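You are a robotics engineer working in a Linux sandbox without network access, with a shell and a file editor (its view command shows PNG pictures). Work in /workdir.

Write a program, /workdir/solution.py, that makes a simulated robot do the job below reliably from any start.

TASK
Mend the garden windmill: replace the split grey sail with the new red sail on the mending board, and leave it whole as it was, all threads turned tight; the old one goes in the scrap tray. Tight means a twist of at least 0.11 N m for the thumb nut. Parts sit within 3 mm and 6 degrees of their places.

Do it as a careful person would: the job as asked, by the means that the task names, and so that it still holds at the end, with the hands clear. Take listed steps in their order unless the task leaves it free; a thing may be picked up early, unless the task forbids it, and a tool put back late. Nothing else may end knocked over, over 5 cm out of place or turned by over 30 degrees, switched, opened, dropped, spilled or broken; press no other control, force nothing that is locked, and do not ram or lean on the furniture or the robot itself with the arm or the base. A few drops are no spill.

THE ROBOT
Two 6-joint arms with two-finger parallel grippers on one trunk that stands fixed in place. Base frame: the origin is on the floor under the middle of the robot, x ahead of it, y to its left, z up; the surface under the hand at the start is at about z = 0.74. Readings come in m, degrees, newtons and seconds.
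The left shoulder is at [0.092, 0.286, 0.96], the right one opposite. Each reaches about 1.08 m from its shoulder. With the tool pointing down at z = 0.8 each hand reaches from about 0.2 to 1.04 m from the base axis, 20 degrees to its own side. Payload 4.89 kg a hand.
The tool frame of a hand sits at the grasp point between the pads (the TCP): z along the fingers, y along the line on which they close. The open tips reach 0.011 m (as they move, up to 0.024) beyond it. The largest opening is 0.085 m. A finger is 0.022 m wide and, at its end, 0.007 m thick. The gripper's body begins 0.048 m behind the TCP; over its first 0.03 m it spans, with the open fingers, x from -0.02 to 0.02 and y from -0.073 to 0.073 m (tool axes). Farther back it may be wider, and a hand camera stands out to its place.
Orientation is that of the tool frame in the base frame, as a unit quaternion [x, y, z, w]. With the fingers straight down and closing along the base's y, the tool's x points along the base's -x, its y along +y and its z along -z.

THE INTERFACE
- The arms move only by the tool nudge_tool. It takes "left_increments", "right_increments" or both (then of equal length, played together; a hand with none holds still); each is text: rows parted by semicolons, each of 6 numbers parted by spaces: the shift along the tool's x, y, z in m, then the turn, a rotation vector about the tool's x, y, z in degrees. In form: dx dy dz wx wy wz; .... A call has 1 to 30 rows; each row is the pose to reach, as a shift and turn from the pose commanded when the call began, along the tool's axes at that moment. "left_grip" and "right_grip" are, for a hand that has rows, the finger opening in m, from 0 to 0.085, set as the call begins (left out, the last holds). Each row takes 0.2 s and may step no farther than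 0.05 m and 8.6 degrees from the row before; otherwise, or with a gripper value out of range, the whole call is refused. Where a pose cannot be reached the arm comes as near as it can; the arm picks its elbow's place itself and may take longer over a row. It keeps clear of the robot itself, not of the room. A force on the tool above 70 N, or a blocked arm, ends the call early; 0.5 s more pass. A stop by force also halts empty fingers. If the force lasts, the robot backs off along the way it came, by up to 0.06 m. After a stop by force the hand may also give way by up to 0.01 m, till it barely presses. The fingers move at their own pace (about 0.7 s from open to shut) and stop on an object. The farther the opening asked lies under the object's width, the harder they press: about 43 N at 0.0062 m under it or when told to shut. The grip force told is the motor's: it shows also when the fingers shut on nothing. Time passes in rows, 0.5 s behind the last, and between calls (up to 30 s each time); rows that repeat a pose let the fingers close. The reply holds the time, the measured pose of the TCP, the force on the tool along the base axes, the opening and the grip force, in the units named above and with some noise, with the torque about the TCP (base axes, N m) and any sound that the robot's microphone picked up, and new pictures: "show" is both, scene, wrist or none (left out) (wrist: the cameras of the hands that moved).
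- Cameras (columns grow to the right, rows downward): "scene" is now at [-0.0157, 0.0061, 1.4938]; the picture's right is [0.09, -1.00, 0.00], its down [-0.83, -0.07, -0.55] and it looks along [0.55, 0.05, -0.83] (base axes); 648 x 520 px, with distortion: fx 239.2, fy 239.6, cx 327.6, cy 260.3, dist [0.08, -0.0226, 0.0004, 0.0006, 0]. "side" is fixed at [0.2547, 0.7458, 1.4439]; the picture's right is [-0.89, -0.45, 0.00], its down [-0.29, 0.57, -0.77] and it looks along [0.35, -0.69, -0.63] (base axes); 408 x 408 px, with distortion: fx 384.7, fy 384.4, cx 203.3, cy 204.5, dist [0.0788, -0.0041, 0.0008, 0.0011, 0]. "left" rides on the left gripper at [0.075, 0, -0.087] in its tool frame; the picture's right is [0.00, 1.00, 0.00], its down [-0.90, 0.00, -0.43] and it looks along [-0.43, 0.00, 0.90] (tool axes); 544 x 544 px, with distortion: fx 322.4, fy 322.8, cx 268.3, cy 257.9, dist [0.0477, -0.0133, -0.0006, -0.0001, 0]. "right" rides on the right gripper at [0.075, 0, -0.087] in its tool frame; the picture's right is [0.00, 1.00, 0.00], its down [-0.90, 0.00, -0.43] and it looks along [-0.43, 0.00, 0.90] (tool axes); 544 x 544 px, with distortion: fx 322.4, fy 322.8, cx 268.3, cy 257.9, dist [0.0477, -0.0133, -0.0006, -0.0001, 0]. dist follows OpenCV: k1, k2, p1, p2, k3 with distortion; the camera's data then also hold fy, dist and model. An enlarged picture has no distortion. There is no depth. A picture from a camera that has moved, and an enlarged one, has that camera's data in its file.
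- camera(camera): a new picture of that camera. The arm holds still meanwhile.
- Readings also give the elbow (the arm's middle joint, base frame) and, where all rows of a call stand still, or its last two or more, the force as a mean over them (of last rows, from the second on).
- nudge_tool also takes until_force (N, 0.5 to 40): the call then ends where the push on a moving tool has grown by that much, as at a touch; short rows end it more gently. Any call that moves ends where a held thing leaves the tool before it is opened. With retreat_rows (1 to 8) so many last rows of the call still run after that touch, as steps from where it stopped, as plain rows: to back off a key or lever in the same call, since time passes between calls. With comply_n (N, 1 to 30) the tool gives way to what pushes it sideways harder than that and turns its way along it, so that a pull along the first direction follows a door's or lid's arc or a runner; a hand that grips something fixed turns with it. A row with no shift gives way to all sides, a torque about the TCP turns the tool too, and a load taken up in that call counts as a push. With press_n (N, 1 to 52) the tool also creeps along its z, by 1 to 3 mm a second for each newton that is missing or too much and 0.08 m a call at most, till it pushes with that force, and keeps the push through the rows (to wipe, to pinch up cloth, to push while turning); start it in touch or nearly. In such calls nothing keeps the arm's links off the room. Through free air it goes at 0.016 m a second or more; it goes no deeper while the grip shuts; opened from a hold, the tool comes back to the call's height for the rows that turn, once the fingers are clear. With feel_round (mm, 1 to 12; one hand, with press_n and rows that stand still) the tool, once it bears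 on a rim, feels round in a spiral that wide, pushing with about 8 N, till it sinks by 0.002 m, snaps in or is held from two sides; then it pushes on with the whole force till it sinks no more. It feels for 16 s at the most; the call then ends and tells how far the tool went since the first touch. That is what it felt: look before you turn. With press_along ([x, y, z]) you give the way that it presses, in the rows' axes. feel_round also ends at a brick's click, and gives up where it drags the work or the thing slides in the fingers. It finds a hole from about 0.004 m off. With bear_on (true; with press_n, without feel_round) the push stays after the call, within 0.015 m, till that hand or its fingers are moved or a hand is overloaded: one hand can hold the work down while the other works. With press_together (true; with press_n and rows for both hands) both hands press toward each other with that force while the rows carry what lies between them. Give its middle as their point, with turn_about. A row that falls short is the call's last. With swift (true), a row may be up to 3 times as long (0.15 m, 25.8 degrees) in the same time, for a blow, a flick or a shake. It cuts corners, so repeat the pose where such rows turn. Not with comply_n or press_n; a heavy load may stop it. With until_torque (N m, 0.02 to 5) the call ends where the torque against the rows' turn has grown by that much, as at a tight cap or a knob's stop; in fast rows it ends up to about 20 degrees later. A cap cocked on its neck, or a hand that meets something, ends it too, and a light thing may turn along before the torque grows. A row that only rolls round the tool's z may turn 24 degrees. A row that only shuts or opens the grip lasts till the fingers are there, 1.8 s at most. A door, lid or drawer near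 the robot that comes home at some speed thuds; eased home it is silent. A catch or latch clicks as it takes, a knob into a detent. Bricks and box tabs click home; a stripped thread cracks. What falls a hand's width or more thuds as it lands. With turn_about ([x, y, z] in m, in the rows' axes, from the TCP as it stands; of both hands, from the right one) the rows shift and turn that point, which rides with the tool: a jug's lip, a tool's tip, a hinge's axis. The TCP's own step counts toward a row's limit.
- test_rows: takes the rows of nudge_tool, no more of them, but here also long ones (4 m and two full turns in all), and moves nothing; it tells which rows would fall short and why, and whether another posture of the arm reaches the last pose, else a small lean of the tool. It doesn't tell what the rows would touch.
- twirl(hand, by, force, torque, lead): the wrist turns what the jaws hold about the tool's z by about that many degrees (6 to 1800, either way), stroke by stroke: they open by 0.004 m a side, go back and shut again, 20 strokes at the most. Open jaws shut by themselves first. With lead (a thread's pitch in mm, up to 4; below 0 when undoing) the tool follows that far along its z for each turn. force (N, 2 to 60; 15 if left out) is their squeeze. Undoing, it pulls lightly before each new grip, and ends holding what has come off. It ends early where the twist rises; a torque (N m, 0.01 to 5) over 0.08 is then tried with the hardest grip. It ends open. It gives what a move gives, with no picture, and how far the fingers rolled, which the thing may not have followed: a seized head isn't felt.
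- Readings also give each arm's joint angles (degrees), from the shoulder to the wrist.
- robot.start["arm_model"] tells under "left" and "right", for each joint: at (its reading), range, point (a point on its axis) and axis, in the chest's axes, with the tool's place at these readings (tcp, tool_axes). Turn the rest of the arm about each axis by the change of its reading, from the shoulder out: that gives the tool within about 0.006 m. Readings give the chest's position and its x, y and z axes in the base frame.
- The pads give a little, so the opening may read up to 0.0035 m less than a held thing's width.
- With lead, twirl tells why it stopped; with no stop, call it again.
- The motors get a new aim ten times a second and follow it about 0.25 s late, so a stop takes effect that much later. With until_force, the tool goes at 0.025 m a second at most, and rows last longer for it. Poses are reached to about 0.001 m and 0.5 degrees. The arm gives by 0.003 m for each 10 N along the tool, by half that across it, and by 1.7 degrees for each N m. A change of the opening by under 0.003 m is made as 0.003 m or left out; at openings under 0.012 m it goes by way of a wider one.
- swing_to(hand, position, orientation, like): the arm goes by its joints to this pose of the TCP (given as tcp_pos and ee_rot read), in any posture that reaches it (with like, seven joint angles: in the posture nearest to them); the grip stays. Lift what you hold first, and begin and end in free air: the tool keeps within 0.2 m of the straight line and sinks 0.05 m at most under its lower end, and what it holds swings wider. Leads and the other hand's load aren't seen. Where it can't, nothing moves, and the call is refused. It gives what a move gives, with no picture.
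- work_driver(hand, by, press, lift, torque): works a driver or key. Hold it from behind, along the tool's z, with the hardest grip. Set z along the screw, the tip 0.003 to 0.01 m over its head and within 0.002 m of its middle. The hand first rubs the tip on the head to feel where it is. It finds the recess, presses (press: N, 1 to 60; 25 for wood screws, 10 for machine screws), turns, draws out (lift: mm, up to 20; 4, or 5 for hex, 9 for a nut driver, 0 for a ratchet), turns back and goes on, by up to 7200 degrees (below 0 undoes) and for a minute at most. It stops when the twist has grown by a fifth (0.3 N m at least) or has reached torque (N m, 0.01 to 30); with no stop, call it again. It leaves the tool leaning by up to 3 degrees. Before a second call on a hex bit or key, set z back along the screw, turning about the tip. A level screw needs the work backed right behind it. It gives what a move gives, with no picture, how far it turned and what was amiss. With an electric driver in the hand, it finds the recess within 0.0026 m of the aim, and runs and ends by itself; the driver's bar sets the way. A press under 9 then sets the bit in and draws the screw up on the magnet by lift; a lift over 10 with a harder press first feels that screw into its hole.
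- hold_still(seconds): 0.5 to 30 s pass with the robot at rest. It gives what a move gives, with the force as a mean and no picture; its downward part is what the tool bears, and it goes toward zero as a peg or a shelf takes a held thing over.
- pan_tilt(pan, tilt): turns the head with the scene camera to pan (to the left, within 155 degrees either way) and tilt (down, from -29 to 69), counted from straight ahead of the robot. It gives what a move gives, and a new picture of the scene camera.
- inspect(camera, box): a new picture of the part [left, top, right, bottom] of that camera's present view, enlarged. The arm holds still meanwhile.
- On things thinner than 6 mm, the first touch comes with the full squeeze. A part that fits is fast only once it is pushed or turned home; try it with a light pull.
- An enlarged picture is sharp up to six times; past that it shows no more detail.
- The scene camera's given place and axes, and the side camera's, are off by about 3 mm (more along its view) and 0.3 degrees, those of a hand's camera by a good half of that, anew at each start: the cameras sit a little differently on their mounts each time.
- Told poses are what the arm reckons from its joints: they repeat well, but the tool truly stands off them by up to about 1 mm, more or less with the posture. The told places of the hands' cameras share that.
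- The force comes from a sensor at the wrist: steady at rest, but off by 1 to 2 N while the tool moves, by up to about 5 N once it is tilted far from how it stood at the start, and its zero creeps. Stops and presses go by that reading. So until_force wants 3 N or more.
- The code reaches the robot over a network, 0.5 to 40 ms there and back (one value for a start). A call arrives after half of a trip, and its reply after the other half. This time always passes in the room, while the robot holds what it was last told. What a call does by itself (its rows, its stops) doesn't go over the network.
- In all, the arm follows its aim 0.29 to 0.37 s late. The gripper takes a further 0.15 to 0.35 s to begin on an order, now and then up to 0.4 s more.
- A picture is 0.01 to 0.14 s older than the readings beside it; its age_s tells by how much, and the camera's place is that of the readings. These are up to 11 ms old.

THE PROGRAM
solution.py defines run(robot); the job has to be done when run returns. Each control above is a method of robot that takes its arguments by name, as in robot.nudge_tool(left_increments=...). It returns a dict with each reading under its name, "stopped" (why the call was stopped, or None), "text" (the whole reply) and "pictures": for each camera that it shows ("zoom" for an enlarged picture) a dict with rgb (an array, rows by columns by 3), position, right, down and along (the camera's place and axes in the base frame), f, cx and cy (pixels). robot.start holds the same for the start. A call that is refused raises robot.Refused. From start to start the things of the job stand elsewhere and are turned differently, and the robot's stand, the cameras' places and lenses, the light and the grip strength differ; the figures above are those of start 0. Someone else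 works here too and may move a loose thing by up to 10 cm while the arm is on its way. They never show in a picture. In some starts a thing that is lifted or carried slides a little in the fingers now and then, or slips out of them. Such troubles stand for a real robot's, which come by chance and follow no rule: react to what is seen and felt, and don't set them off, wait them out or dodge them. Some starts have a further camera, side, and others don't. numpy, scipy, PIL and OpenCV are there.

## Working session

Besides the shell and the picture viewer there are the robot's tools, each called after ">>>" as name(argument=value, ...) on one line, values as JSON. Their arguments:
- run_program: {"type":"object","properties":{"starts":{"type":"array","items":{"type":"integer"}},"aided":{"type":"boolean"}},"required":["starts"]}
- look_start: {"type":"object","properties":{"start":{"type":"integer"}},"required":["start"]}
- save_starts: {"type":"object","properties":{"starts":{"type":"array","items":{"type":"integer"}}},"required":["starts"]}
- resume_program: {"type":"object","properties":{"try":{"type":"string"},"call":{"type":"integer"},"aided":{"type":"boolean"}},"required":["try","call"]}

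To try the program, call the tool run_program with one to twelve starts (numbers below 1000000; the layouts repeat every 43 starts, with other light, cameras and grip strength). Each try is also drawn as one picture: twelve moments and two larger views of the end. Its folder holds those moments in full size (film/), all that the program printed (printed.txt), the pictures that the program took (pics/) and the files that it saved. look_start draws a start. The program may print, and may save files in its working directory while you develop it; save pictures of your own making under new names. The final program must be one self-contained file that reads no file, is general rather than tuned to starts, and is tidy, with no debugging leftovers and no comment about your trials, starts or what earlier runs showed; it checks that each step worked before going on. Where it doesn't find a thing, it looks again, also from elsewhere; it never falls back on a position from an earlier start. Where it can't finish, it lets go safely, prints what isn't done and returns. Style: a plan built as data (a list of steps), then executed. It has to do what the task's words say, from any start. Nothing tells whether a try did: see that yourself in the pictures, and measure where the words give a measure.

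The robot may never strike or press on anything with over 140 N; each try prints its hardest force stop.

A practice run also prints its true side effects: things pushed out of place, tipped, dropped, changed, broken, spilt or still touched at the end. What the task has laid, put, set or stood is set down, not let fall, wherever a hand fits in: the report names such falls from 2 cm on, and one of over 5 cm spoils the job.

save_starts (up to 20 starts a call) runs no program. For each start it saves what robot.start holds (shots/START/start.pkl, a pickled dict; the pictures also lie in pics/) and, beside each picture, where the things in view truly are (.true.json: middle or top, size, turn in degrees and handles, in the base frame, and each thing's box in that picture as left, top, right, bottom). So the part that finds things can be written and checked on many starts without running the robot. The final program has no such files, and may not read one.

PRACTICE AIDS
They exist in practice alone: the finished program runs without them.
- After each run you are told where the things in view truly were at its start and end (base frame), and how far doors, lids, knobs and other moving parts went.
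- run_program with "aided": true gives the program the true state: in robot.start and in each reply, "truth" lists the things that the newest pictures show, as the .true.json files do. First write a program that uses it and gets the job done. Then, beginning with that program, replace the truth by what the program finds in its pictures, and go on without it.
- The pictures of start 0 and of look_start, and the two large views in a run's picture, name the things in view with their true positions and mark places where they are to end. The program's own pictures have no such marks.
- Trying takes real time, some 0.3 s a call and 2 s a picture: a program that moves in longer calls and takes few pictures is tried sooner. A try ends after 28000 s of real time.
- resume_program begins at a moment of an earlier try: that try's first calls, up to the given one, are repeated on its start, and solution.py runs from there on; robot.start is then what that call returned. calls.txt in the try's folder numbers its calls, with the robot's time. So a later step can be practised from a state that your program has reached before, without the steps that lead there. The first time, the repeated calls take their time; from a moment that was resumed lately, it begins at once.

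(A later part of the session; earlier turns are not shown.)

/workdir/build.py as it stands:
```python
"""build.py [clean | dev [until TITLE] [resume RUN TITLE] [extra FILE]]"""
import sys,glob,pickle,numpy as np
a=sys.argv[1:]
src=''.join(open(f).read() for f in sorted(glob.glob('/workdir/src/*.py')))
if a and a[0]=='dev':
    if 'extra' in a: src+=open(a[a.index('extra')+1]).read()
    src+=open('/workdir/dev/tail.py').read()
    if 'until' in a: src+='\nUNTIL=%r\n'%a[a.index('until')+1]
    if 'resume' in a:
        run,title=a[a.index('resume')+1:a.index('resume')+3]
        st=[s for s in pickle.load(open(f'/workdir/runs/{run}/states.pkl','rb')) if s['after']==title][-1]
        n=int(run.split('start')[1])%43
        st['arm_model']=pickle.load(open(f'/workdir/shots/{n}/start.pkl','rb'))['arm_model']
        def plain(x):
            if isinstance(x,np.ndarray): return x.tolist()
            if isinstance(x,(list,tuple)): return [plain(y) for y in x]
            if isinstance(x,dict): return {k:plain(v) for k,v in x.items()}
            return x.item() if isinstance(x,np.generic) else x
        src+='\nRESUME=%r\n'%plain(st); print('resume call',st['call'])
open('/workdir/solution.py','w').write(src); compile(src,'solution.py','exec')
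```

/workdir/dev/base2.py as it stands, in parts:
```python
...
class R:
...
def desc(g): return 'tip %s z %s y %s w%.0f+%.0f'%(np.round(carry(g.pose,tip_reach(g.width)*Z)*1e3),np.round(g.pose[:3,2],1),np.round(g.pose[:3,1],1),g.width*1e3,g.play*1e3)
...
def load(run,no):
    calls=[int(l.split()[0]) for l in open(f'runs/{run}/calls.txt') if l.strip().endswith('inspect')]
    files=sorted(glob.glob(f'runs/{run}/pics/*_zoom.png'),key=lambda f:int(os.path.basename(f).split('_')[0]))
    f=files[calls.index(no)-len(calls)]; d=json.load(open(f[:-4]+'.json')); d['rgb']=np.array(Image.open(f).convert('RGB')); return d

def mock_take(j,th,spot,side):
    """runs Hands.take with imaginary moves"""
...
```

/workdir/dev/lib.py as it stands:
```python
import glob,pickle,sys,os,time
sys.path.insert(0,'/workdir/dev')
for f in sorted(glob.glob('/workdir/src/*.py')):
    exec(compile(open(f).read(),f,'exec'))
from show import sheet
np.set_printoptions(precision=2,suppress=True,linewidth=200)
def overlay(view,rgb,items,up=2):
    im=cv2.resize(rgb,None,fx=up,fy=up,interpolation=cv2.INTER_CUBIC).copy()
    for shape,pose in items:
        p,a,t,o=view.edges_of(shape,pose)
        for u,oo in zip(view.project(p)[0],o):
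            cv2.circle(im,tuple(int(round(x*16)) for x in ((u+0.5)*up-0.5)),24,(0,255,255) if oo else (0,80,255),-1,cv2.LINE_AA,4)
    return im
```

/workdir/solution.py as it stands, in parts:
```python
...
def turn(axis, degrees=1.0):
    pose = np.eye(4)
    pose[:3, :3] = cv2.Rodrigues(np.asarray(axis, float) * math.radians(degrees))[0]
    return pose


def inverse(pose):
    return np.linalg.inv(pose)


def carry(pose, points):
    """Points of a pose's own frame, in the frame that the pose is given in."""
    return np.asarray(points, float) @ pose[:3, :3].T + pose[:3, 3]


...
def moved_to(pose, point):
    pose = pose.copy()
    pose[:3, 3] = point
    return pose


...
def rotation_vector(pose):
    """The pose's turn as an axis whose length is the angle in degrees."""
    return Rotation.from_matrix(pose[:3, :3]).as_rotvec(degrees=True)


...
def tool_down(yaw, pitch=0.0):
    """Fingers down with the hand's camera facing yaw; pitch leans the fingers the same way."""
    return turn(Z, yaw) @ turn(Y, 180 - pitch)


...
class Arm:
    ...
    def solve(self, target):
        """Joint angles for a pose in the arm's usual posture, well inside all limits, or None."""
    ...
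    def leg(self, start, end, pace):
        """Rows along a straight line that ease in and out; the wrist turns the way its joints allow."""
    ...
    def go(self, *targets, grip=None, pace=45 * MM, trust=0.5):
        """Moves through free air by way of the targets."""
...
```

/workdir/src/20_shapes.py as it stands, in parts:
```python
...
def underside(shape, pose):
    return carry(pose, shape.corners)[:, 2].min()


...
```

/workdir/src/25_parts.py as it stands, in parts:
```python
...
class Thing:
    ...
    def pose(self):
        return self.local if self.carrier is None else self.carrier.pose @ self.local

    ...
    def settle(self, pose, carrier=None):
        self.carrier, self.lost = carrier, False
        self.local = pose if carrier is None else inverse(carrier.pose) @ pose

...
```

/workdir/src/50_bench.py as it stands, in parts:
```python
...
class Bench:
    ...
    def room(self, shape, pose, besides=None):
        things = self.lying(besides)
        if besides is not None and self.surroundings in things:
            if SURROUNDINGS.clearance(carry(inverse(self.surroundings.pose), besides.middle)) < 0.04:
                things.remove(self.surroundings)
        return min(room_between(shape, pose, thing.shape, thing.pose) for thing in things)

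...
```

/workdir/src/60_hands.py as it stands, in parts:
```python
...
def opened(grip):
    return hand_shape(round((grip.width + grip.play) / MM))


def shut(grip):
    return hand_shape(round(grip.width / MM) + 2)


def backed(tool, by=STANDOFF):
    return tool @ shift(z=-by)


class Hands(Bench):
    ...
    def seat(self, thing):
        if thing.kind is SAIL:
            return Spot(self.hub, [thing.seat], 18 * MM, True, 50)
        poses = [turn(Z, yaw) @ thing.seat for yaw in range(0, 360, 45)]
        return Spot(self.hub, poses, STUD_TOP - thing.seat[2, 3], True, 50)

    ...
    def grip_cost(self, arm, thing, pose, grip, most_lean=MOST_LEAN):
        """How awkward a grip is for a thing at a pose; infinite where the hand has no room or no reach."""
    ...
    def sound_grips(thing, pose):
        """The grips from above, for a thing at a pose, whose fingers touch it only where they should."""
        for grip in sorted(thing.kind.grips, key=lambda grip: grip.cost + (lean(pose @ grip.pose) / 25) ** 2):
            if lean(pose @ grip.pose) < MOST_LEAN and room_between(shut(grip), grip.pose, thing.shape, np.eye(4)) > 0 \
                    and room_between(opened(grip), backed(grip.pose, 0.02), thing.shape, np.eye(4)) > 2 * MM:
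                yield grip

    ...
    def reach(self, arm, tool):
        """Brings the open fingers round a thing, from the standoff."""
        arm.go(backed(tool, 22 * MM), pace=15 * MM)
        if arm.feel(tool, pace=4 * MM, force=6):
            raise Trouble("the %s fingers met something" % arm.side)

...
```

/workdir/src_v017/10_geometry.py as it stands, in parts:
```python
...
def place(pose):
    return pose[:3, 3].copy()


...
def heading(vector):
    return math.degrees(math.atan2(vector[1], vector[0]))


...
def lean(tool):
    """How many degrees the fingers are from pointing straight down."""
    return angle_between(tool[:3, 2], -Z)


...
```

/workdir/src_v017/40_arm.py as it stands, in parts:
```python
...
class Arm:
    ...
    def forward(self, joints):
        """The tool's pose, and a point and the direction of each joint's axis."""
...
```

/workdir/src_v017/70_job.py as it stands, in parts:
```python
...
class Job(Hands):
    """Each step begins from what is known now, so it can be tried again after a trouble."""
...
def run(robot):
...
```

View /workdir/pics/m.png

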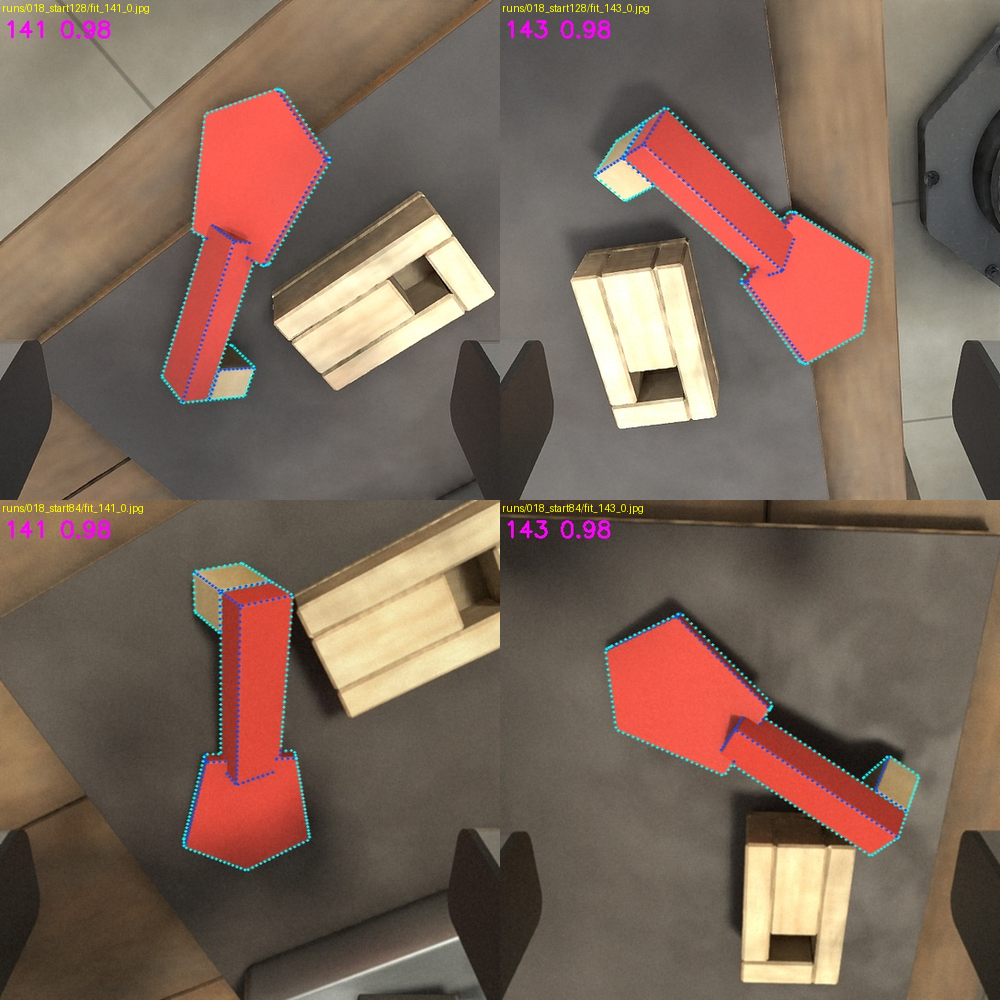

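```bash
cd /workdir && cat >> dev/base2.py <<'E'

def restore(run,k=-1,title=None):
    n=int(run.split('start')[1])%43; j=Job(R(n)); S=pickle.load(open(f'runs/{run}/states.pkl','rb'))
    st=[s for s in S if title is None or s['after']==title][k]
    for i,t in enumerate(j.things):
        c,l,t.lost=st[t.name+str(i)]; t.local=l; t.carrier=j.hub if c=='windmill' else j.arms.get(c)
    for a in j.arms.values(): a.pose=a.home.copy()
    return j
E
cat > dev/t5.py <<'E'
exec(open('dev/base2.py').read())
j=restore(sys.argv[1],0,'fit the new sail'); th=j.parts['new sail']; th.settle(th.pose)
print(place(j.board.pose), heading(j.board.pose[:3,0]), underside(th.shape,th.pose), j.room(th.shape,th.pose,th))
for a in j.arms.values():
    rows=[]
    for g in j.sound_grips(th,th.pose):
        T=th.pose@g.pose; room=min(j.room(s,at,th) for s,at in ((shut(g),T),*((opened(g),backed(T,b)) for b in (0,.02,.045))))
        rows.append((room,g,j.grip_cost(a,th,th.pose,g),lean(T)))
    rows.sort(key=lambda r:-r[0])
    for r in rows[:10]: print(a.side,'%.1f'%(r[0]*1e3),desc(r[1]),'cost %.1f lean %.0f'%r[2:])
print(mock_take(j,th,j.seat(th),'right'))
E
python3 dev/t5.py 018_start128; python3 dev/t5.py 018_start84
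```

```text
[ 0.61 -0.03  0.75] 0.39967367533547243 0.7401973704837103 -0.000829458245499879
left 0.6 tip [ 1.  2. -3.] z [0.3 1.  0. ] y [ 0. -0. -1.] w30+6 cost inf lean 32
left 0.6 tip [ 1.  2. -3.] z [0.3 1.  0. ] y [ 0. -0.  1.] w30+6 cost inf lean 32
left 0.0 tip [4. 0. 4.] z [ 0.  0. -1.] y [0. 1. 0.] w18+6 cost inf lean 58
left 0.0 tip [4. 0. 4.] z [ 0.  0. -1.] y [ 0. -1. -0.] w18+6 cost inf lean 58
left -0.4 tip [ 1.  2. -3.] z [0.3 1.  0. ] y [ 0. -0. -1.] w30+12 cost inf lean 32
left -0.4 tip [ 1.  2. -3.] z [0.3 1.  0. ] y [ 0. -0.  1.] w30+12 cost inf lean 32
left -0.4 tip [ 0.  2. -3.] z [0. 1. 0.] y [0. 0. 1.] w30+6 cost inf lean 34
left -0.4 tip [ 0.  2. -3.] z [0. 1. 0.] y [ 0.  0. -1.] w30+6 cost inf lean 34
left -1.0 tip [4. 0. 2.] z [ 0.  0. -1.] y [0. 1. 0.] w18+6 cost inf lean 58
left -1.0 tip [4. 0. 2.] z [ 0.  0. -1.] y [ 0. -1. -0.] w18+6 cost inf lean 58
right 0.6 tip [ 1.  2. -3.] z [0.3 1.  0. ] y [ 0. -0. -1.] w30+6 cost inf lean 32
right 0.6 tip [ 1.  2. -3.] z [0.3 1.  0. ] y [ 0. -0.  1.] w30+6 cost inf lean 32
right 0.0 tip [4. 0. 4.] z [ 0.  0. -1.] y [0. 1. 0.] w18+6 cost inf lean 58
right 0.0 tip [4. 0. 4.] z [ 0.  0. -1.] y [ 0. -1. -0.] w18+6 cost inf lean 58
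right -0.4 tip [ 1.  2. -3.] z [0.3 1.  0. ] y [ 0. -0. -1.] w30+12 cost inf lean 32
right -0.4 tip [ 1.  2. -3.] z [0.3 1.  0. ] y [ 0. -0.  1.] w30+12 cost inf lean 32
right -0.4 tip [ 0.  2. -3.] z [0. 1. 0.] y [0. 0. 1.] w30+6 cost inf lean 34
right -0.4 tip [ 0.  2. -3.] z [0. 1. 0.] y [ 0.  0. -1.] w30+6 cost inf lean 34
right -1.0 tip [4. 0. 2.] z [ 0.  0. -1.] y [0. 1. 0.] w18+6 cost inf lean 58
right -1.0 tip [4. 0. 2.] z [ 0.  0. -1.] y [ 0. -1. -0.] w18+6 cost inf lean 58
FAIL (12s)
[0.56 0.12 0.75] 0.9326594113761659 0.7506740195725753 -0.0003781943861108951
left 3.3 tip [34.  0.  6.] z [0.5 0.9 0. ] y [ 0. -0.  1.] w12+6 cost 5.3 lean 58
left 2.4 tip [34.  0.  6.] z [0.5 0.9 0. ] y [ 0.  0. -1.] w12+6 cost 5.6 lean 58
left 0.9 tip [34.  0.  6.] z [0.5 0.9 0. ] y [ 0. -0.  1.] w12+12 cost inf lean 58
left 0.9 tip [34.  0.  6.] z [0.5 0.9 0. ] y [ 0.  0. -1.] w12+12 cost inf lean 58
left 0.6 tip [37.  4.  6.] z [0.5 0.9 0. ] y [ 0. -0.  1.] w12+6 cost inf lean 58
left 0.6 tip [37.  4.  6.] z [0.5 0.9 0. ] y [ 0.  0. -1.] w12+6 cost inf lean 58
left -1.8 tip [37.  4.  6.] z [0.5 0.9 0. ] y [ 0. -0.  1.] w12+12 cost inf lean 58
left -1.8 tip [37.  4.  6.] z [0.5 0.9 0. ] y [ 0.  0. -1.] w12+12 cost inf lean 58
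left -2.2 tip [36.  0.  4.] z [-0.3  0.  -1. ] y [0. 1. 0.] w18+6 cost inf lean 40
left -2.2 tip [36.  0.  4.] z [-0.3  0.  -1. ] y [ 0. -1. -0.] w18+6 cost inf lean 40
right 3.3 tip [34.  0.  6.] z [0.5 0.9 0. ] y [ 0. -0.  1.] w12+6 cost inf lean 58
right 2.4 tip [34.  0.  6.] z [0.5 0.9 0. ] y [ 0.  0. -1.] w12+6 cost inf lean 58
right 0.9 tip [34.  0.  6.] z [0.5 0.9 0. ] y [ 0. -0.  1.] w12+12 cost inf lean 58
right 0.9 tip [34.  0.  6.] z [0.5 0.9 0. ] y [ 0.  0. -1.] w12+12 cost inf lean 58
right 0.6 tip [37.  4.  6.] z [0.5 0.9 0. ] y [ 0. -0.  1.] w12+6 cost inf lean 58
right 0.6 tip [37.  4.  6.] z [0.5 0.9 0. ] y [ 0.  0. -1.] w12+6 cost inf lean 58
right -1.8 tip [37.  4.  6.] z [0.5 0.9 0. ] y [ 0. -0.  1.] w12+12 cost inf lean 58
right -1.8 tip [37.  4.  6.] z [0.5 0.9 0. ] y [ 0.  0. -1.] w12+12 cost inf lean 58
right -2.2 tip [36.  0.  4.] z [-0.3  0.  -1. ] y [0. 1. 0.] w18+6 cost inf lean 40
right -2.2 tip [36.  0.  4.] z [-0.3  0.  -1. ] y [ 0. -1. -0.] w18+6 cost inf lean 40
l tip [34.  0.  6.] w12+6 lean 58; down [ 90.   0. -90.] lean 30; RELAY r tip [ 2.  6. -3.] w30 lean 15 -> tip [37.  0.  1.] (18s)
```

```bash
cd /workdir && cat > dev/x_reach.py <<'E'

import pickle
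def run(robot):
    job = Job(robot); job.hub.lost = True
    for a in job.arms.values(): a.go(a.home)
    rng = np.random.default_rng(int(abs(robot.start["right_tcp_pos"][0]) * 1e5)); out = []
    while len(out) < 500:
        arm = job.arms[rng.choice(["left", "right"])]
        p = rng.uniform((0.33, -0.4, 0.78), (0.88, 0.5, 0.95))
        T = moved_to(turn(carry(turn(Z, rng.uniform(0, 360)), X), 62 * rng.uniform() ** 0.6) @ tool_down(rng.uniform(0, 360)), p)
        q = arm.solve(T)
        if q is None: continue
        up = moved_to(T, (p[0], p[1], max(p[2], 0.93)))
        try: rows = arm.leg(arm.aim, up, 0.06)
        except Trouble: continue
        if len(rows) > 28: rows = rows[::2]
        rows = rows[:28] + [up, T]
        steps = [inverse(arm.aim) @ r for r in rows]
        text = "; ".join(" ".join("%.5f" % v for v in (*place(s), *rotation_vector(s))) for s in steps)
        try: rep = robot.test_rows(**{arm.side + "_increments": text})
        except robot.Refused as e: rep = {"text": "REFUSED %s" % e}
        out.append((arm.side, T, q, len(rows), rep["text"]))
        if len(out) == 1: print(rep.keys())
    pickle.dump(out, open("reach.pkl", "wb"))
E
python3 build.py && cat dev/x_reach.py >> solution.py
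```

```text
(no output)
```

>>> run_program(starts=[0,1], aided=true)

```text
start 0: the program ran to its end; ended at 23 s after 502 calls; force stops 0; side effects: none; picture: runs/019_start0/film.png
truly, at the start (base frame, m): windmill hub middle [0.51, 0.17, 0.8], turned -45.0 degrees; white sail middle [0.56, 0.119, 0.81], turned -45.0 degrees; red sail middle [0.56, 0.22, 0.81], turned 45.0 degrees; white sail middle [0.46, 0.22, 0.81], turned 135.0 degrees; red sail middle [0.37, -0.146, 0.756], turned -151.0 degrees; yellow face disc middle [0.51, 0.17, 0.831], turned -90.0 degrees; green spacer bead middle [0.51, 0.17, 0.844], turned -90.0 degrees; thumb nut middle [0.51, 0.17, 0.86], turned -90.0 degrees; split grey sail middle [0.46, 0.119, 0.81], turned -135.0 degrees; scrap tray inside top [0.582, 0.004, 0.756], turned -134.0 degrees; scrap tray middle [0.582, 0.004, 0.766], turned -134.0 degrees; windmill stake middle [0.51, 0.315, 0.806], turned -90.0 degrees; windmill leaflet middle [0.873, 0.243, 0.873], turned -88.0 degrees; mending board middle [0.52, 0.17, 0.758], turned -90.0 degrees; purple t-shirt middle [0.465, -0.376, 0.766], its own corners (two of the hem, then the upper outer ends) [[0.377, -0.329, 0.742], [0.493, -0.447, 0.742], [0.512, -0.425, 0.756], [0.443, -0.302, 0.741]], the middle of its top edge [0.572, -0.441, 0.748], 20% lying open
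truly, at the end (base frame, m): windmill hub middle [0.51, 0.17, 0.8], turned -45.0 degrees; white sail middle [0.56, 0.119, 0.81], turned -45.0 degrees; red sail middle [0.56, 0.22, 0.81], turned 45.0 degrees; white sail middle [0.46, 0.22, 0.81], turned 135.0 degrees; red sail middle [0.37, -0.146, 0.756], turned -151.0 degrees; yellow face disc middle [0.51, 0.17, 0.831], turned -90.0 degrees; green spacer bead middle [0.51, 0.17, 0.844], turned -90.0 degrees; thumb nut middle [0.51, 0.17, 0.86], turned -90.0 degrees; split grey sail middle [0.46, 0.119, 0.81], turned -135.0 degrees; scrap tray inside top [0.582, 0.004, 0.756], turned -134.0 degrees; purple t-shirt middle [0.465, -0.376, 0.766], its own corners (two of the hem, then the upper outer ends) [[0.377, -0.329, 0.742], [0.493, -0.447, 0.742], [0.512, -0.425, 0.756], [0.443, -0.302, 0.741]], the middle of its top edge [0.572, -0.441, 0.748], 20% lying open; yellow duster middle [0.453, -0.665, 0.757], its own corners [[0.47, -0.667, 0.741], [0.431, -0.768, 0.747], [0.474, -0.717, 0.782], [0.493, -0.559, 0.741]], 29% lying open; windmill stake middle [0.51, 0.315, 0.806], turned -90.0 degrees; folded purple t-shirt middle [0.761, -0.383, 0.771], turned -89.0 degrees; folded purple t-shirt middle [0.759, -0.391, 0.75], turned -91.0 degrees
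dict_keys(['stopped', 'text', 'every row is in reach', 'truth', 'pictures'])

start 1: the program ran to its end; ended at 23 s after 502 calls; force stops 0; side effects: none; picture: runs/019_start1/film.png
truly, at the start (base frame, m): windmill hub middle [0.66, 0.02, 0.8], turned -45.0 degrees; white sail middle [0.71, -0.031, 0.81], turned -45.0 degrees; red sail middle [0.71, 0.07, 0.81], turned 45.0 degrees; white sail middle [0.61, 0.07, 0.81], turned 135.0 degrees; red sail middle [0.537, -0.253, 0.772], turned 56.0 degrees; yellow face disc middle [0.66, 0.02, 0.831], turned -90.0 degrees; green spacer bead middle [0.66, 0.02, 0.844], turned -90.0 degrees; thumb nut middle [0.66, 0.02, 0.86], turned -90.0 degrees; split grey sail middle [0.61, -0.031, 0.81], turned -135.0 degrees; scrap tray inside top [0.683, -0.165, 0.756], turned 93.0 degrees; windmill stake middle [0.66, 0.165, 0.806], turned -90.0 degrees; scrap tray middle [0.683, -0.165, 0.766], turned 93.0 degrees; purple t-shirt middle [0.615, -0.526, 0.766], its own corners (two of the hem, then the upper outer ends) [[0.527, -0.479, 0.742], [0.643, -0.597, 0.742], [0.662, -0.575, 0.756], [0.593, -0.452, 0.741]], the middle of its top edge [0.722, -0.591, 0.748], 20% lying open; mending board middle [0.67, 0.02, 0.758], turned -90.0 degrees; folded purple t-shirt middle [0.911, -0.533, 0.771], turned -89.0 degrees; folded purple t-shirt middle [0.909, -0.541, 0.75], turned -91.0 degrees
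truly, at the end (base frame, m): windmill hub middle [0.66, 0.02, 0.8], turned -45.0 degrees; white sail middle [0.71, -0.031, 0.81], turned -45.0 degrees; red sail middle [0.71, 0.07, 0.81], turned 45.0 degrees; white sail middle [0.61, 0.07, 0.81], turned 135.0 degrees; red sail middle [0.537, -0.253, 0.772], turned 56.0 degrees; yellow face disc middle [0.66, 0.02, 0.831], turned -90.0 degrees; green spacer bead middle [0.66, 0.02, 0.844], turned -90.0 degrees; thumb nut middle [0.66, 0.02, 0.86], turned -90.0 degrees; split grey sail middle [0.61, -0.031, 0.81], turned -135.0 degrees; scrap tray inside top [0.683, -0.165, 0.756], turned 93.0 degrees; purple t-shirt middle [0.615, -0.526, 0.766], its own corners (two of the hem, then the upper outer ends) [[0.527, -0.479, 0.742], [0.643, -0.597, 0.742], [0.662, -0.575, 0.756], [0.593, -0.452, 0.741]], the middle of its top edge [0.722, -0.591, 0.748], 20% lying open
dict_keys(['stopped', 'text', 'every row is in reach', 'truth', 'pictures'])
```

```bash
cd /workdir && cat > dev/t6.py <<'E'
exec(open('dev/base2.py').read())
import re
from collections import Counter
C=Counter(); rows=[]
for n in (0,1):
    j=Job(R(n))
    for side,T,q,k,text in pickle.load(open(f'runs/019_start{n}/reach.pkl','rb')):
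        C[re.sub(r'[-\d.]+','N',text)[:150]]+=1
        sg=1 if side=='left' else -1; W=carry(T,-0.24*Z)*(1,sg,1); a=j.arms[side]; piv=a.forward(q)[1]*(1,sg,1)
        rows.append((side,W,piv,q,k,text,lean(T)))
for t,c in C.most_common(6): print(c,t)
bad=[r for r in rows if 'every row is in reach: True' not in r[5]]
print(len(bad))
for r in sorted(bad,key=lambda r:r[1][0])[:45]: print(r[0][0],'W',r[1],'q',r[3].round(),'n',r[4]+0,'lean %.0f'%r[6],r[5].replace('\n',' ')[30:170])
print(rows[0][2]); pickle.dump(rows,open('dev/reach_rows.pkl','wb'))
E
python3 dev/t6.py | cut -c1-260
```

```text
923 every row is in reach
14 left hand would fall short: row N, N, N, N, N (row N: joint N at its end (N is at the shoulder); short by N m and N degrees; another posture of the ar
8 right hand would fall short: row N, N, N, N (row N: joint N at its end (N is at the shoulder); short by N m and N degrees; another posture of the arm 
8 left hand would fall short: row N, N, N, N (row N: joint N at its end (N is at the shoulder); short by N m and N degrees; another posture of the arm r
6 left hand would fall short: row N, N, N, N, N, N (row N: joint N at its end (N is at the shoulder); short by N m and N degrees; another posture of the
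5 right hand would fall short: row N, N, N, N, N (row N: joint N at its end (N is at the shoulder); short by N m and N degrees; another posture of the a
1000
l W [ 0.16 -0.3   0.93] q [ 72.  54.  83. 142. 148.  75.] n 19 lean 58 w 15, 16, 17, 18, 19 (row 15: the arm would meet the other arm; short by 0.048 m and 7.0 degrees; no clear posture reaches the last pose fro
l W [ 0.17 -0.29  1.02] q [ 71.  53.  79. 173. 139.  -9.] n 19 lean 61 w 15, 16, 17, 18, 19 (row 15: the arm would meet the other arm; short by 0.056 m and 6.0 degrees; no clear posture reaches the last pose fro
l W [ 0.17 -0.09  1.05] q [ 63.  21. 119. 141. 147. -86.] n 24 lean 57 
l W [ 0.18 -0.29  0.94] q [  70.   59.   80.  178.  127. -142.] n 17 lean 52 w 14, 15, 16, 17 (row 14: joint 6 at its end (1 is at the shoulder); short by 0.01 m and 49.0 degrees; no clear posture reaches the last pos
l W [ 0.18 -0.27  1.05] q [ 69.  39.  86. 119. 138.  70.] n 17 lean 48 w 14, 15, 16, 17 (row 14: the arm would meet the other arm; short by 0.025 m and 3.0 degrees; no clear posture reaches the last pose from he
r W [ 0.18 -0.19  1.01] q [ 67.  46.  98. 191. 136. -67.] n 23 lean 62 ow 23 (row 23: the arm would meet the other arm; short by 0.034 m and 0.0 degrees; no clear posture reaches the last pose from here; it does
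l W [ 0.18 -0.14  1.01] q [ 65.  29. 111. 126. 141.  -5.] n 18 lean 52 
l W [0.18 0.02 0.94] q [  55.   46.  131.  227.  127. -159.] n 17 lean 59 w 14, 15, 16, 17 (row 14: joint 6 at its end (1 is at the shoulder); short by 0.005 m and 31.0 degrees; another posture of the arm reaches t
l W [0.19 0.01 1.06] q [  54.   22.  133.  192.  142. -148.] n 17 lean 60 w 15, 16, 17 (row 15: joint 6 at its end (1 is at the shoulder); short by 0.003 m and 28.0 degrees; another posture of the arm reaches the l
r W [ 0.19 -0.2   1.02] q [ 66.  42.  99. 169. 119.  79.] n 17 lean 40 ow 14, 15, 16, 17 (row 14: the arm would meet the other arm; short by 0.01 m and 1.0 degrees; no clear posture reaches the last pose from he
r W [ 0.19 -0.26  1.02] q [ 68.  46.  89. 154. 121.  79.] n 18 lean 36 ow 14, 15, 16, 17, 18 (row 14: the arm would meet the other arm; short by 0.014 m and 1.0 degrees; no clear posture reaches the last pose fr
l W [0.2  0.11 1.  ] q [ 44.  20. 149. 185. 132. -83.] n 21 lean 44 
r W [ 0.2  -0.04  1.09] q [ 57.  26. 122. 202. 105.  28.] n 16 lean 55 
r W [ 0.2  -0.44  1.  ] q [ 72.  70.  41. 130. 128.  55.] n 20 lean 42 ow 15, 16, 17, 18, 19, 20 (row 15: the arm would meet the other arm; short by 0.028 m and 2.0 degrees; no clear posture reaches the last pos
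r W [ 0.2  -0.06  0.94] q [  58.   40.  123.  179.  141. -126.] n 28 lean 52 
l W [ 0.2  -0.15  0.93] q [ 63.  53. 102. 204. 124. -48.] n 20 lean 57 w 20 (row 20: the arm would meet the robot's body; short by 0.004 m and 0.0 degrees; another posture of the arm reaches the last pose)
l W [ 0.21 -0.34  1.01] q [ 69.  52.  70. 126. 134.  42.] n 19 lean 44 w 17, 18, 19 (row 17: the arm would meet the other arm; short by 0.008 m and 1.0 degrees; no clear posture reaches the last pose from here; 
l W [ 0.21 -0.05  0.95] q [ 56.  47. 118. 218. 103.  76.] n 18 lean 54 
l W [ 0.22 -0.36  0.94] q [ 69.  61.  66. 129. 144. -51.] n 21 lean 54 w 18, 19, 20, 21 (row 18: the arm would meet the other arm; short by 0.026 m and 4.0 degrees; no clear posture reaches the last pose from he
l W [0.22 0.62 1.  ] q [-84. -15. 157. 103.  52. 105.] n 30 lean 52 w 25, 26, 27, 28, 29, 30 (row 25: the arm would meet the robot's body; short by 0.002 m and 98.0 degrees; another posture of the arm reaches
l W [ 0.22 -0.34  0.99] q [ 68.  53.  71. 125. 129. -40.] n 19 lean 39 w 19 (row 19: the arm would meet the other arm; short by 0.106 m and 0.0 degrees; no clear posture reaches the last pose from here; it does 
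r W [ 0.22 -0.43  1.02] q [ 70.  67.  42. 124. 130.  49.] n 20 lean 42 ow 16, 17, 18, 19, 20 (row 16: the arm would meet the other arm; short by 0.043 m and 3.0 degrees; no clear posture reaches the last pose fr
r W [ 0.22 -0.26  1.01] q [ 66.  54.  81. 188.  99. 107.] n 20 lean 53 ow 15, 16, 17, 18, 19, 20 (row 15: the arm would meet the other arm; short by 0.019 m and 2.0 degrees; no clear posture reaches the last pos
r W [ 0.22 -0.08  1.06] q [ 57.  25. 118. 163. 111.  66.] n 15 lean 29 
l W [ 0.23 -0.15  1.13] q [ 61.  21. 103. 120. 127. 161.] n 21 lean 37 
r W [ 0.23 -0.11  1.11] q [ 59.  23. 111. 152. 129.   2.] n 14 lean 42 
l W [ 0.23 -0.13  0.96] q [ 59.  49. 105. 203. 103.  85.] n 18 lean 51 
l W [0.23 0.11 0.97] q [ 39.  23. 148. 175. 133. 123.] n 20 lean 43 
r W [ 0.23 -0.32  1.03] q [ 67.  48.  67.  82. 135. -59.] n 23 lean 54 ow 21, 22, 23 (row 21: the arm would meet the other arm; short by 0.004 m and 1.0 degrees; no clear posture reaches the last pose from here;
r W [ 0.24 -0.33  1.02] q [  67.   50.   71.  117.  144. -160.] n 18 lean 54 ow 13, 14, 15, 16, 17, 18 (row 13: joint 6 at its end (1 is at the shoulder); short by 0.008 m and 48.0 degrees; no clear posture reaches th
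l W [ 0.24 -0.32  1.02] q [ 67.  48.  72.  99. 145.  95.] n 20 lean 58 w 20 (row 20: the arm would meet the other arm; short by 0.03 m and 0.0 degrees; no clear posture reaches the last pose from here; it does w
r W [ 0.24 -0.17  0.93] q [  61.   49.  103.  171.  140. -136.] n 30 lean 53 ow 26, 27, 28, 29, 30 (row 26: joint 6 at its end (1 is at the shoulder); short by 0.004 m and 42.0 degrees; another posture of the arm reac
r W [ 0.24 -0.46  1.06] q [ 70.  72.  26. 104. 125. -72.] n 23 lean 35 ow 23 (row 23: the arm would meet the other arm; short by 0.064 m and 0.0 degrees; no clear posture reaches the last pose from here; it does
r W [0.24 0.13 1.12] q [ 35.   4. 143. 191.  88. -82.] n 20 lean 44 
l W [ 0.25 -0.03  1.05] q [  51.   31.  121.  202.  110. -135.] n 29 lean 53 
r W [ 0.25 -0.09  1.02] q [ 55.  41. 111. 205. 116. 103.] n 21 lean 58 
r W [0.25 0.16 0.95] q [ 29.  36. 151. 212. 138.  11.] n 12 lean 52 
r W [ 0.26 -0.06  1.06] q [ 52.  24. 120. 159. 125. -14.] n 14 lean 38 
l W [0.26 0.03 1.14] q [  45.    6.  128.  150.   98. -165.] n 17 lean 18 w 13, 14, 15, 16, 17 (row 13: joint 6 at its end (1 is at the shoulder); short by 0.005 m and 31.0 degrees; another posture of the arm reach
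r W [0.27 0.1  1.05] q [ 37.  24. 138. 210. 125. 121.] n 23 lean 57 
l W [0.27 0.42 1.17] q [-40. -51. 152. 110.  67.  39.] n 15 lean 25 
r W [ 0.27 -0.21  1.09] q [ 60.  42.  88. 178.  84.  44.] n 19 lean 48 ow 16, 17, 18, 19 (row 16: the arm would meet the other arm; short by 0.016 m and 1.0 degrees; no clear posture reaches the last pose from h
l W [ 0.27 -0.06  0.96] q [  52.   29.  120.  129.  145. -150.] n 17 lean 58 w 13, 14, 15, 16, 17 (row 13: joint 6 at its end (1 is at the shoulder); short by 0.005 m and 34.0 degrees; another posture of the arm reach
r W [ 0.27 -0.2   1.03] q [ 60.  38.  96. 138. 126.  72.] n 15 lean 36 
l W [ 0.27 -0.33  1.11] q [ 64.  45.  60.  81. 117. 134.] n 18 lean 36 
[[0.06 0.42 0.96]
 [0.11 0.29 0.96]
 [0.15 0.44 1.37]
 [0.47 0.56 1.19]
 [0.52 0.44 1.19]
 [0.52 0.43 1.05]]
```

```bash
cd /workdir && cat > dev/t7.py <<'E'
exec(open('dev/base2.py').read())
import re
rows=pickle.load(open('dev/reach_rows.pkl','rb')); j=Job(R(0))
print(j.arms['left'].limits.T, j.arms['left'].solve(j.arms['left'].home), j.arms['right'].solve(j.arms['right'].home))
from collections import Counter
kind=lambda t: 'ok' if t.startswith('every') else re.search(r'\(row \d+: ([^;(]*)',t)[1]
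print(Counter(kind(r[5]) for r in rows))
J=[r for r in rows if kind(r[5]).startswith('joint')]
for r in sorted(J,key=lambda r:r[3][5])[::2]: print(r[0][0],'W',r[1],'q',r[3].round(),'n',r[4],'lean %.0f'%r[6],re.search(r'\(row (\d+)',r[5])[1],kind(r[5]),re.search(r'and ([\d.]+) deg',r[5])[1])
print('ok with q6<-120',[(r[3][3].round(),r[3][5].round()) for r in rows if kind(r[5])=='ok' and r[3][5]<-150][:30])
for r in rows:
    if 'meet' in kind(r[5]) and r[1][0]>0.26: print(r[0][0],'W',r[1],'q',r[3].round(),kind(r[5]))
E
python3 dev/t7.py | cut -c1-420 | sed 's/np.float64//g'
```

```text
[[-170.  -95.    2.  -66. -170. -175.]
 [ 170.  112.  164.  273.  170.  175.]] [-35.77 -10.77 108.89  98.12  90.   -35.76] [-27.15 -13.11 110.71  97.59  89.99 -27.16]
Counter({'ok': 923, 'joint 6 at its end ': 49, 'the arm would meet the other arm': 18, "the arm would meet the robot's body": 6, 'joint 3 at its end ': 4})
l W [ 0.33 -0.07  1.12] q [  47.   23.  110.  154.  104. -170.] n 17 lean 25 13 joint 6 at its end  34.0
r W [0.41 0.07 1.08] q [  29.   17.  123.  150.   50. -169.] n 30 lean 41 25 joint 6 at its end  21.0
l W [ 0.39 -0.14  1.01] q [  48.   36.   95.  109.  104. -169.] n 17 lean 26 13 joint 6 at its end  37.0
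l W [0.63 0.26 1.01] q [   3.   30.   98.   75.  128. -168.] n 29 lean 62 25 joint 6 at its end  21.0
r W [0.82 0.09 1.06] q [  14.   57.   56.  129.   74. -167.] n 28 lean 22 25 joint 6 at its end  17.0
l W [ 0.66 -0.01  1.06] q [  25.   42.   75.  100.   96. -166.] n 29 lean 18 25 joint 6 at its end  23.0
l W [0.56 0.14 0.93] q [  16.   36.  111.  121.  148. -166.] n 29 lean 61 24 joint 6 at its end  20.0
l W [ 0.55 -0.31  1.08] q [  47.   66.   26.   74.   65. -164.] n 17 lean 31 13 joint 6 at its end  39.0
r W [ 0.41 -0.32  1.17] q [  55.   50.   53.  120.  108. -160.] n 17 lean 24 13 joint 6 at its end  46.0
l W [0.18 0.02 0.94] q [  55.   46.  131.  227.  127. -159.] n 17 lean 59 14 joint 6 at its end  31.0
r W [ 0.46 -0.28  1.15] q [  51.   50.   55.  118.  111. -159.] n 17 lean 24 13 joint 6 at its end  41.0
r W [ 0.39 -0.13  1.05] q [  47.   35.   97.  140.  118. -158.] n 30 lean 29 24 joint 6 at its end  39.0
r W [ 0.48 -0.31  1.01] q [  51.   65.   51.  139.  131. -157.] n 17 lean 46 14 joint 3 at its end  257.0
l W [ 0.37 -0.02  1.18] q [  40.   13.  111.  137.   99. -156.] n 29 lean 17 24 joint 6 at its end  37.0
l W [ 0.38 -0.13  0.99] q [  47.   50.   94.  191.   57. -155.] n 17 lean 54 13 joint 6 at its end  42.0
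l W [ 0.57 -0.18  1.06] q [  40.   54.   66.  143.   91. -150.] n 28 lean 24 24 joint 6 at its end  38.0
l W [ 0.55 -0.18  0.99] q [  41.   66.   60.  180.   55. -149.] n 17 lean 62 13 joint 6 at its end  42.0
l W [0.19 0.01 1.06] q [  54.   22.  133.  192.  142. -148.] n 17 lean 60 15 joint 6 at its end  28.0
l W [ 0.36 -0.15  1.04] q [  50.   47.   91.  199.   77. -146.] n 30 lean 61 24 joint 6 at its end  50.0
l W [ 0.59 -0.17  1.06] q [  39.   50.   60.   84.  104. -143.] n 28 lean 29 25 joint 6 at its end  43.0
l W [ 0.18 -0.29  0.94] q [  70.   59.   80.  178.  127. -142.] n 17 lean 52 14 joint 6 at its end  49.0
l W [ 0.64 -0.23  1.11] q [  39.   62.   39.  115.   44. -138.] n 28 lean 48 25 joint 3 at its end  201.0
r W [ 0.24 -0.17  0.93] q [  61.   49.  103.  171.  140. -136.] n 30 lean 53 26 joint 6 at its end  42.0
l W [ 0.36 -0.22  1.05] q [  54.   39.   79.   81.  107. -129.] n 28 lean 40 24 joint 6 at its end  61.0
r W [ 0.29 -0.28  1.14] q [  62.   38.   72.  100.  112. -122.] n 28 lean 24 25 joint 6 at its end  60.0
l W [0.87 0.64 0.93] q [-24.  66.  42.  58.  48. 148.] n 17 lean 61 15 joint 3 at its end  304.0
r W [0.5  0.5  1.08] q [-27.  16. 130. 171.  41. 169.] n 30 lean 53 27 joint 6 at its end  12.0
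ok with q6<-120 [((79.0), (-158.0)), ((152.0), (-168.0)), ((214.0), (-158.0)), ((208.0), (-154.0)), ((195.0), (-150.0)), ((108.0), (-151.0)), ((204.0), (-159.0)), ((90.0), (-155.0)), ((50.0), (-164.0)), ((114.0), (-163.0
r W [ 0.27 -0.21  1.09] q [ 60.  42.  88. 178.  84.  44.] the arm would meet the other arm
r W [ 0.31 -0.12  0.98] q [  52.   38.  108.  150.  147. -121.] the arm would meet the robot's body
r W [ 0.29 -0.38  1.02] q [ 65.  65.  52. 151. 122.  18.] the arm would meet the other arm
l W [0.28 0.26 0.96] q [  6.  41. 159. 229.  54. 114.] the arm would meet the robot's body
l W [ 0.4  -0.24  0.97] q [ 53.  51.  79. 130. 151.  35.] the arm would meet the robot's body
l W [0.36 0.01 0.99] q [ 39.  28. 123. 146. 149.  59.] the arm would meet the robot's body
l W [ 0.44 -0.38  1.12] q [  56.   66.   29.  101.  122. -121.] the arm would meet the other arm
```

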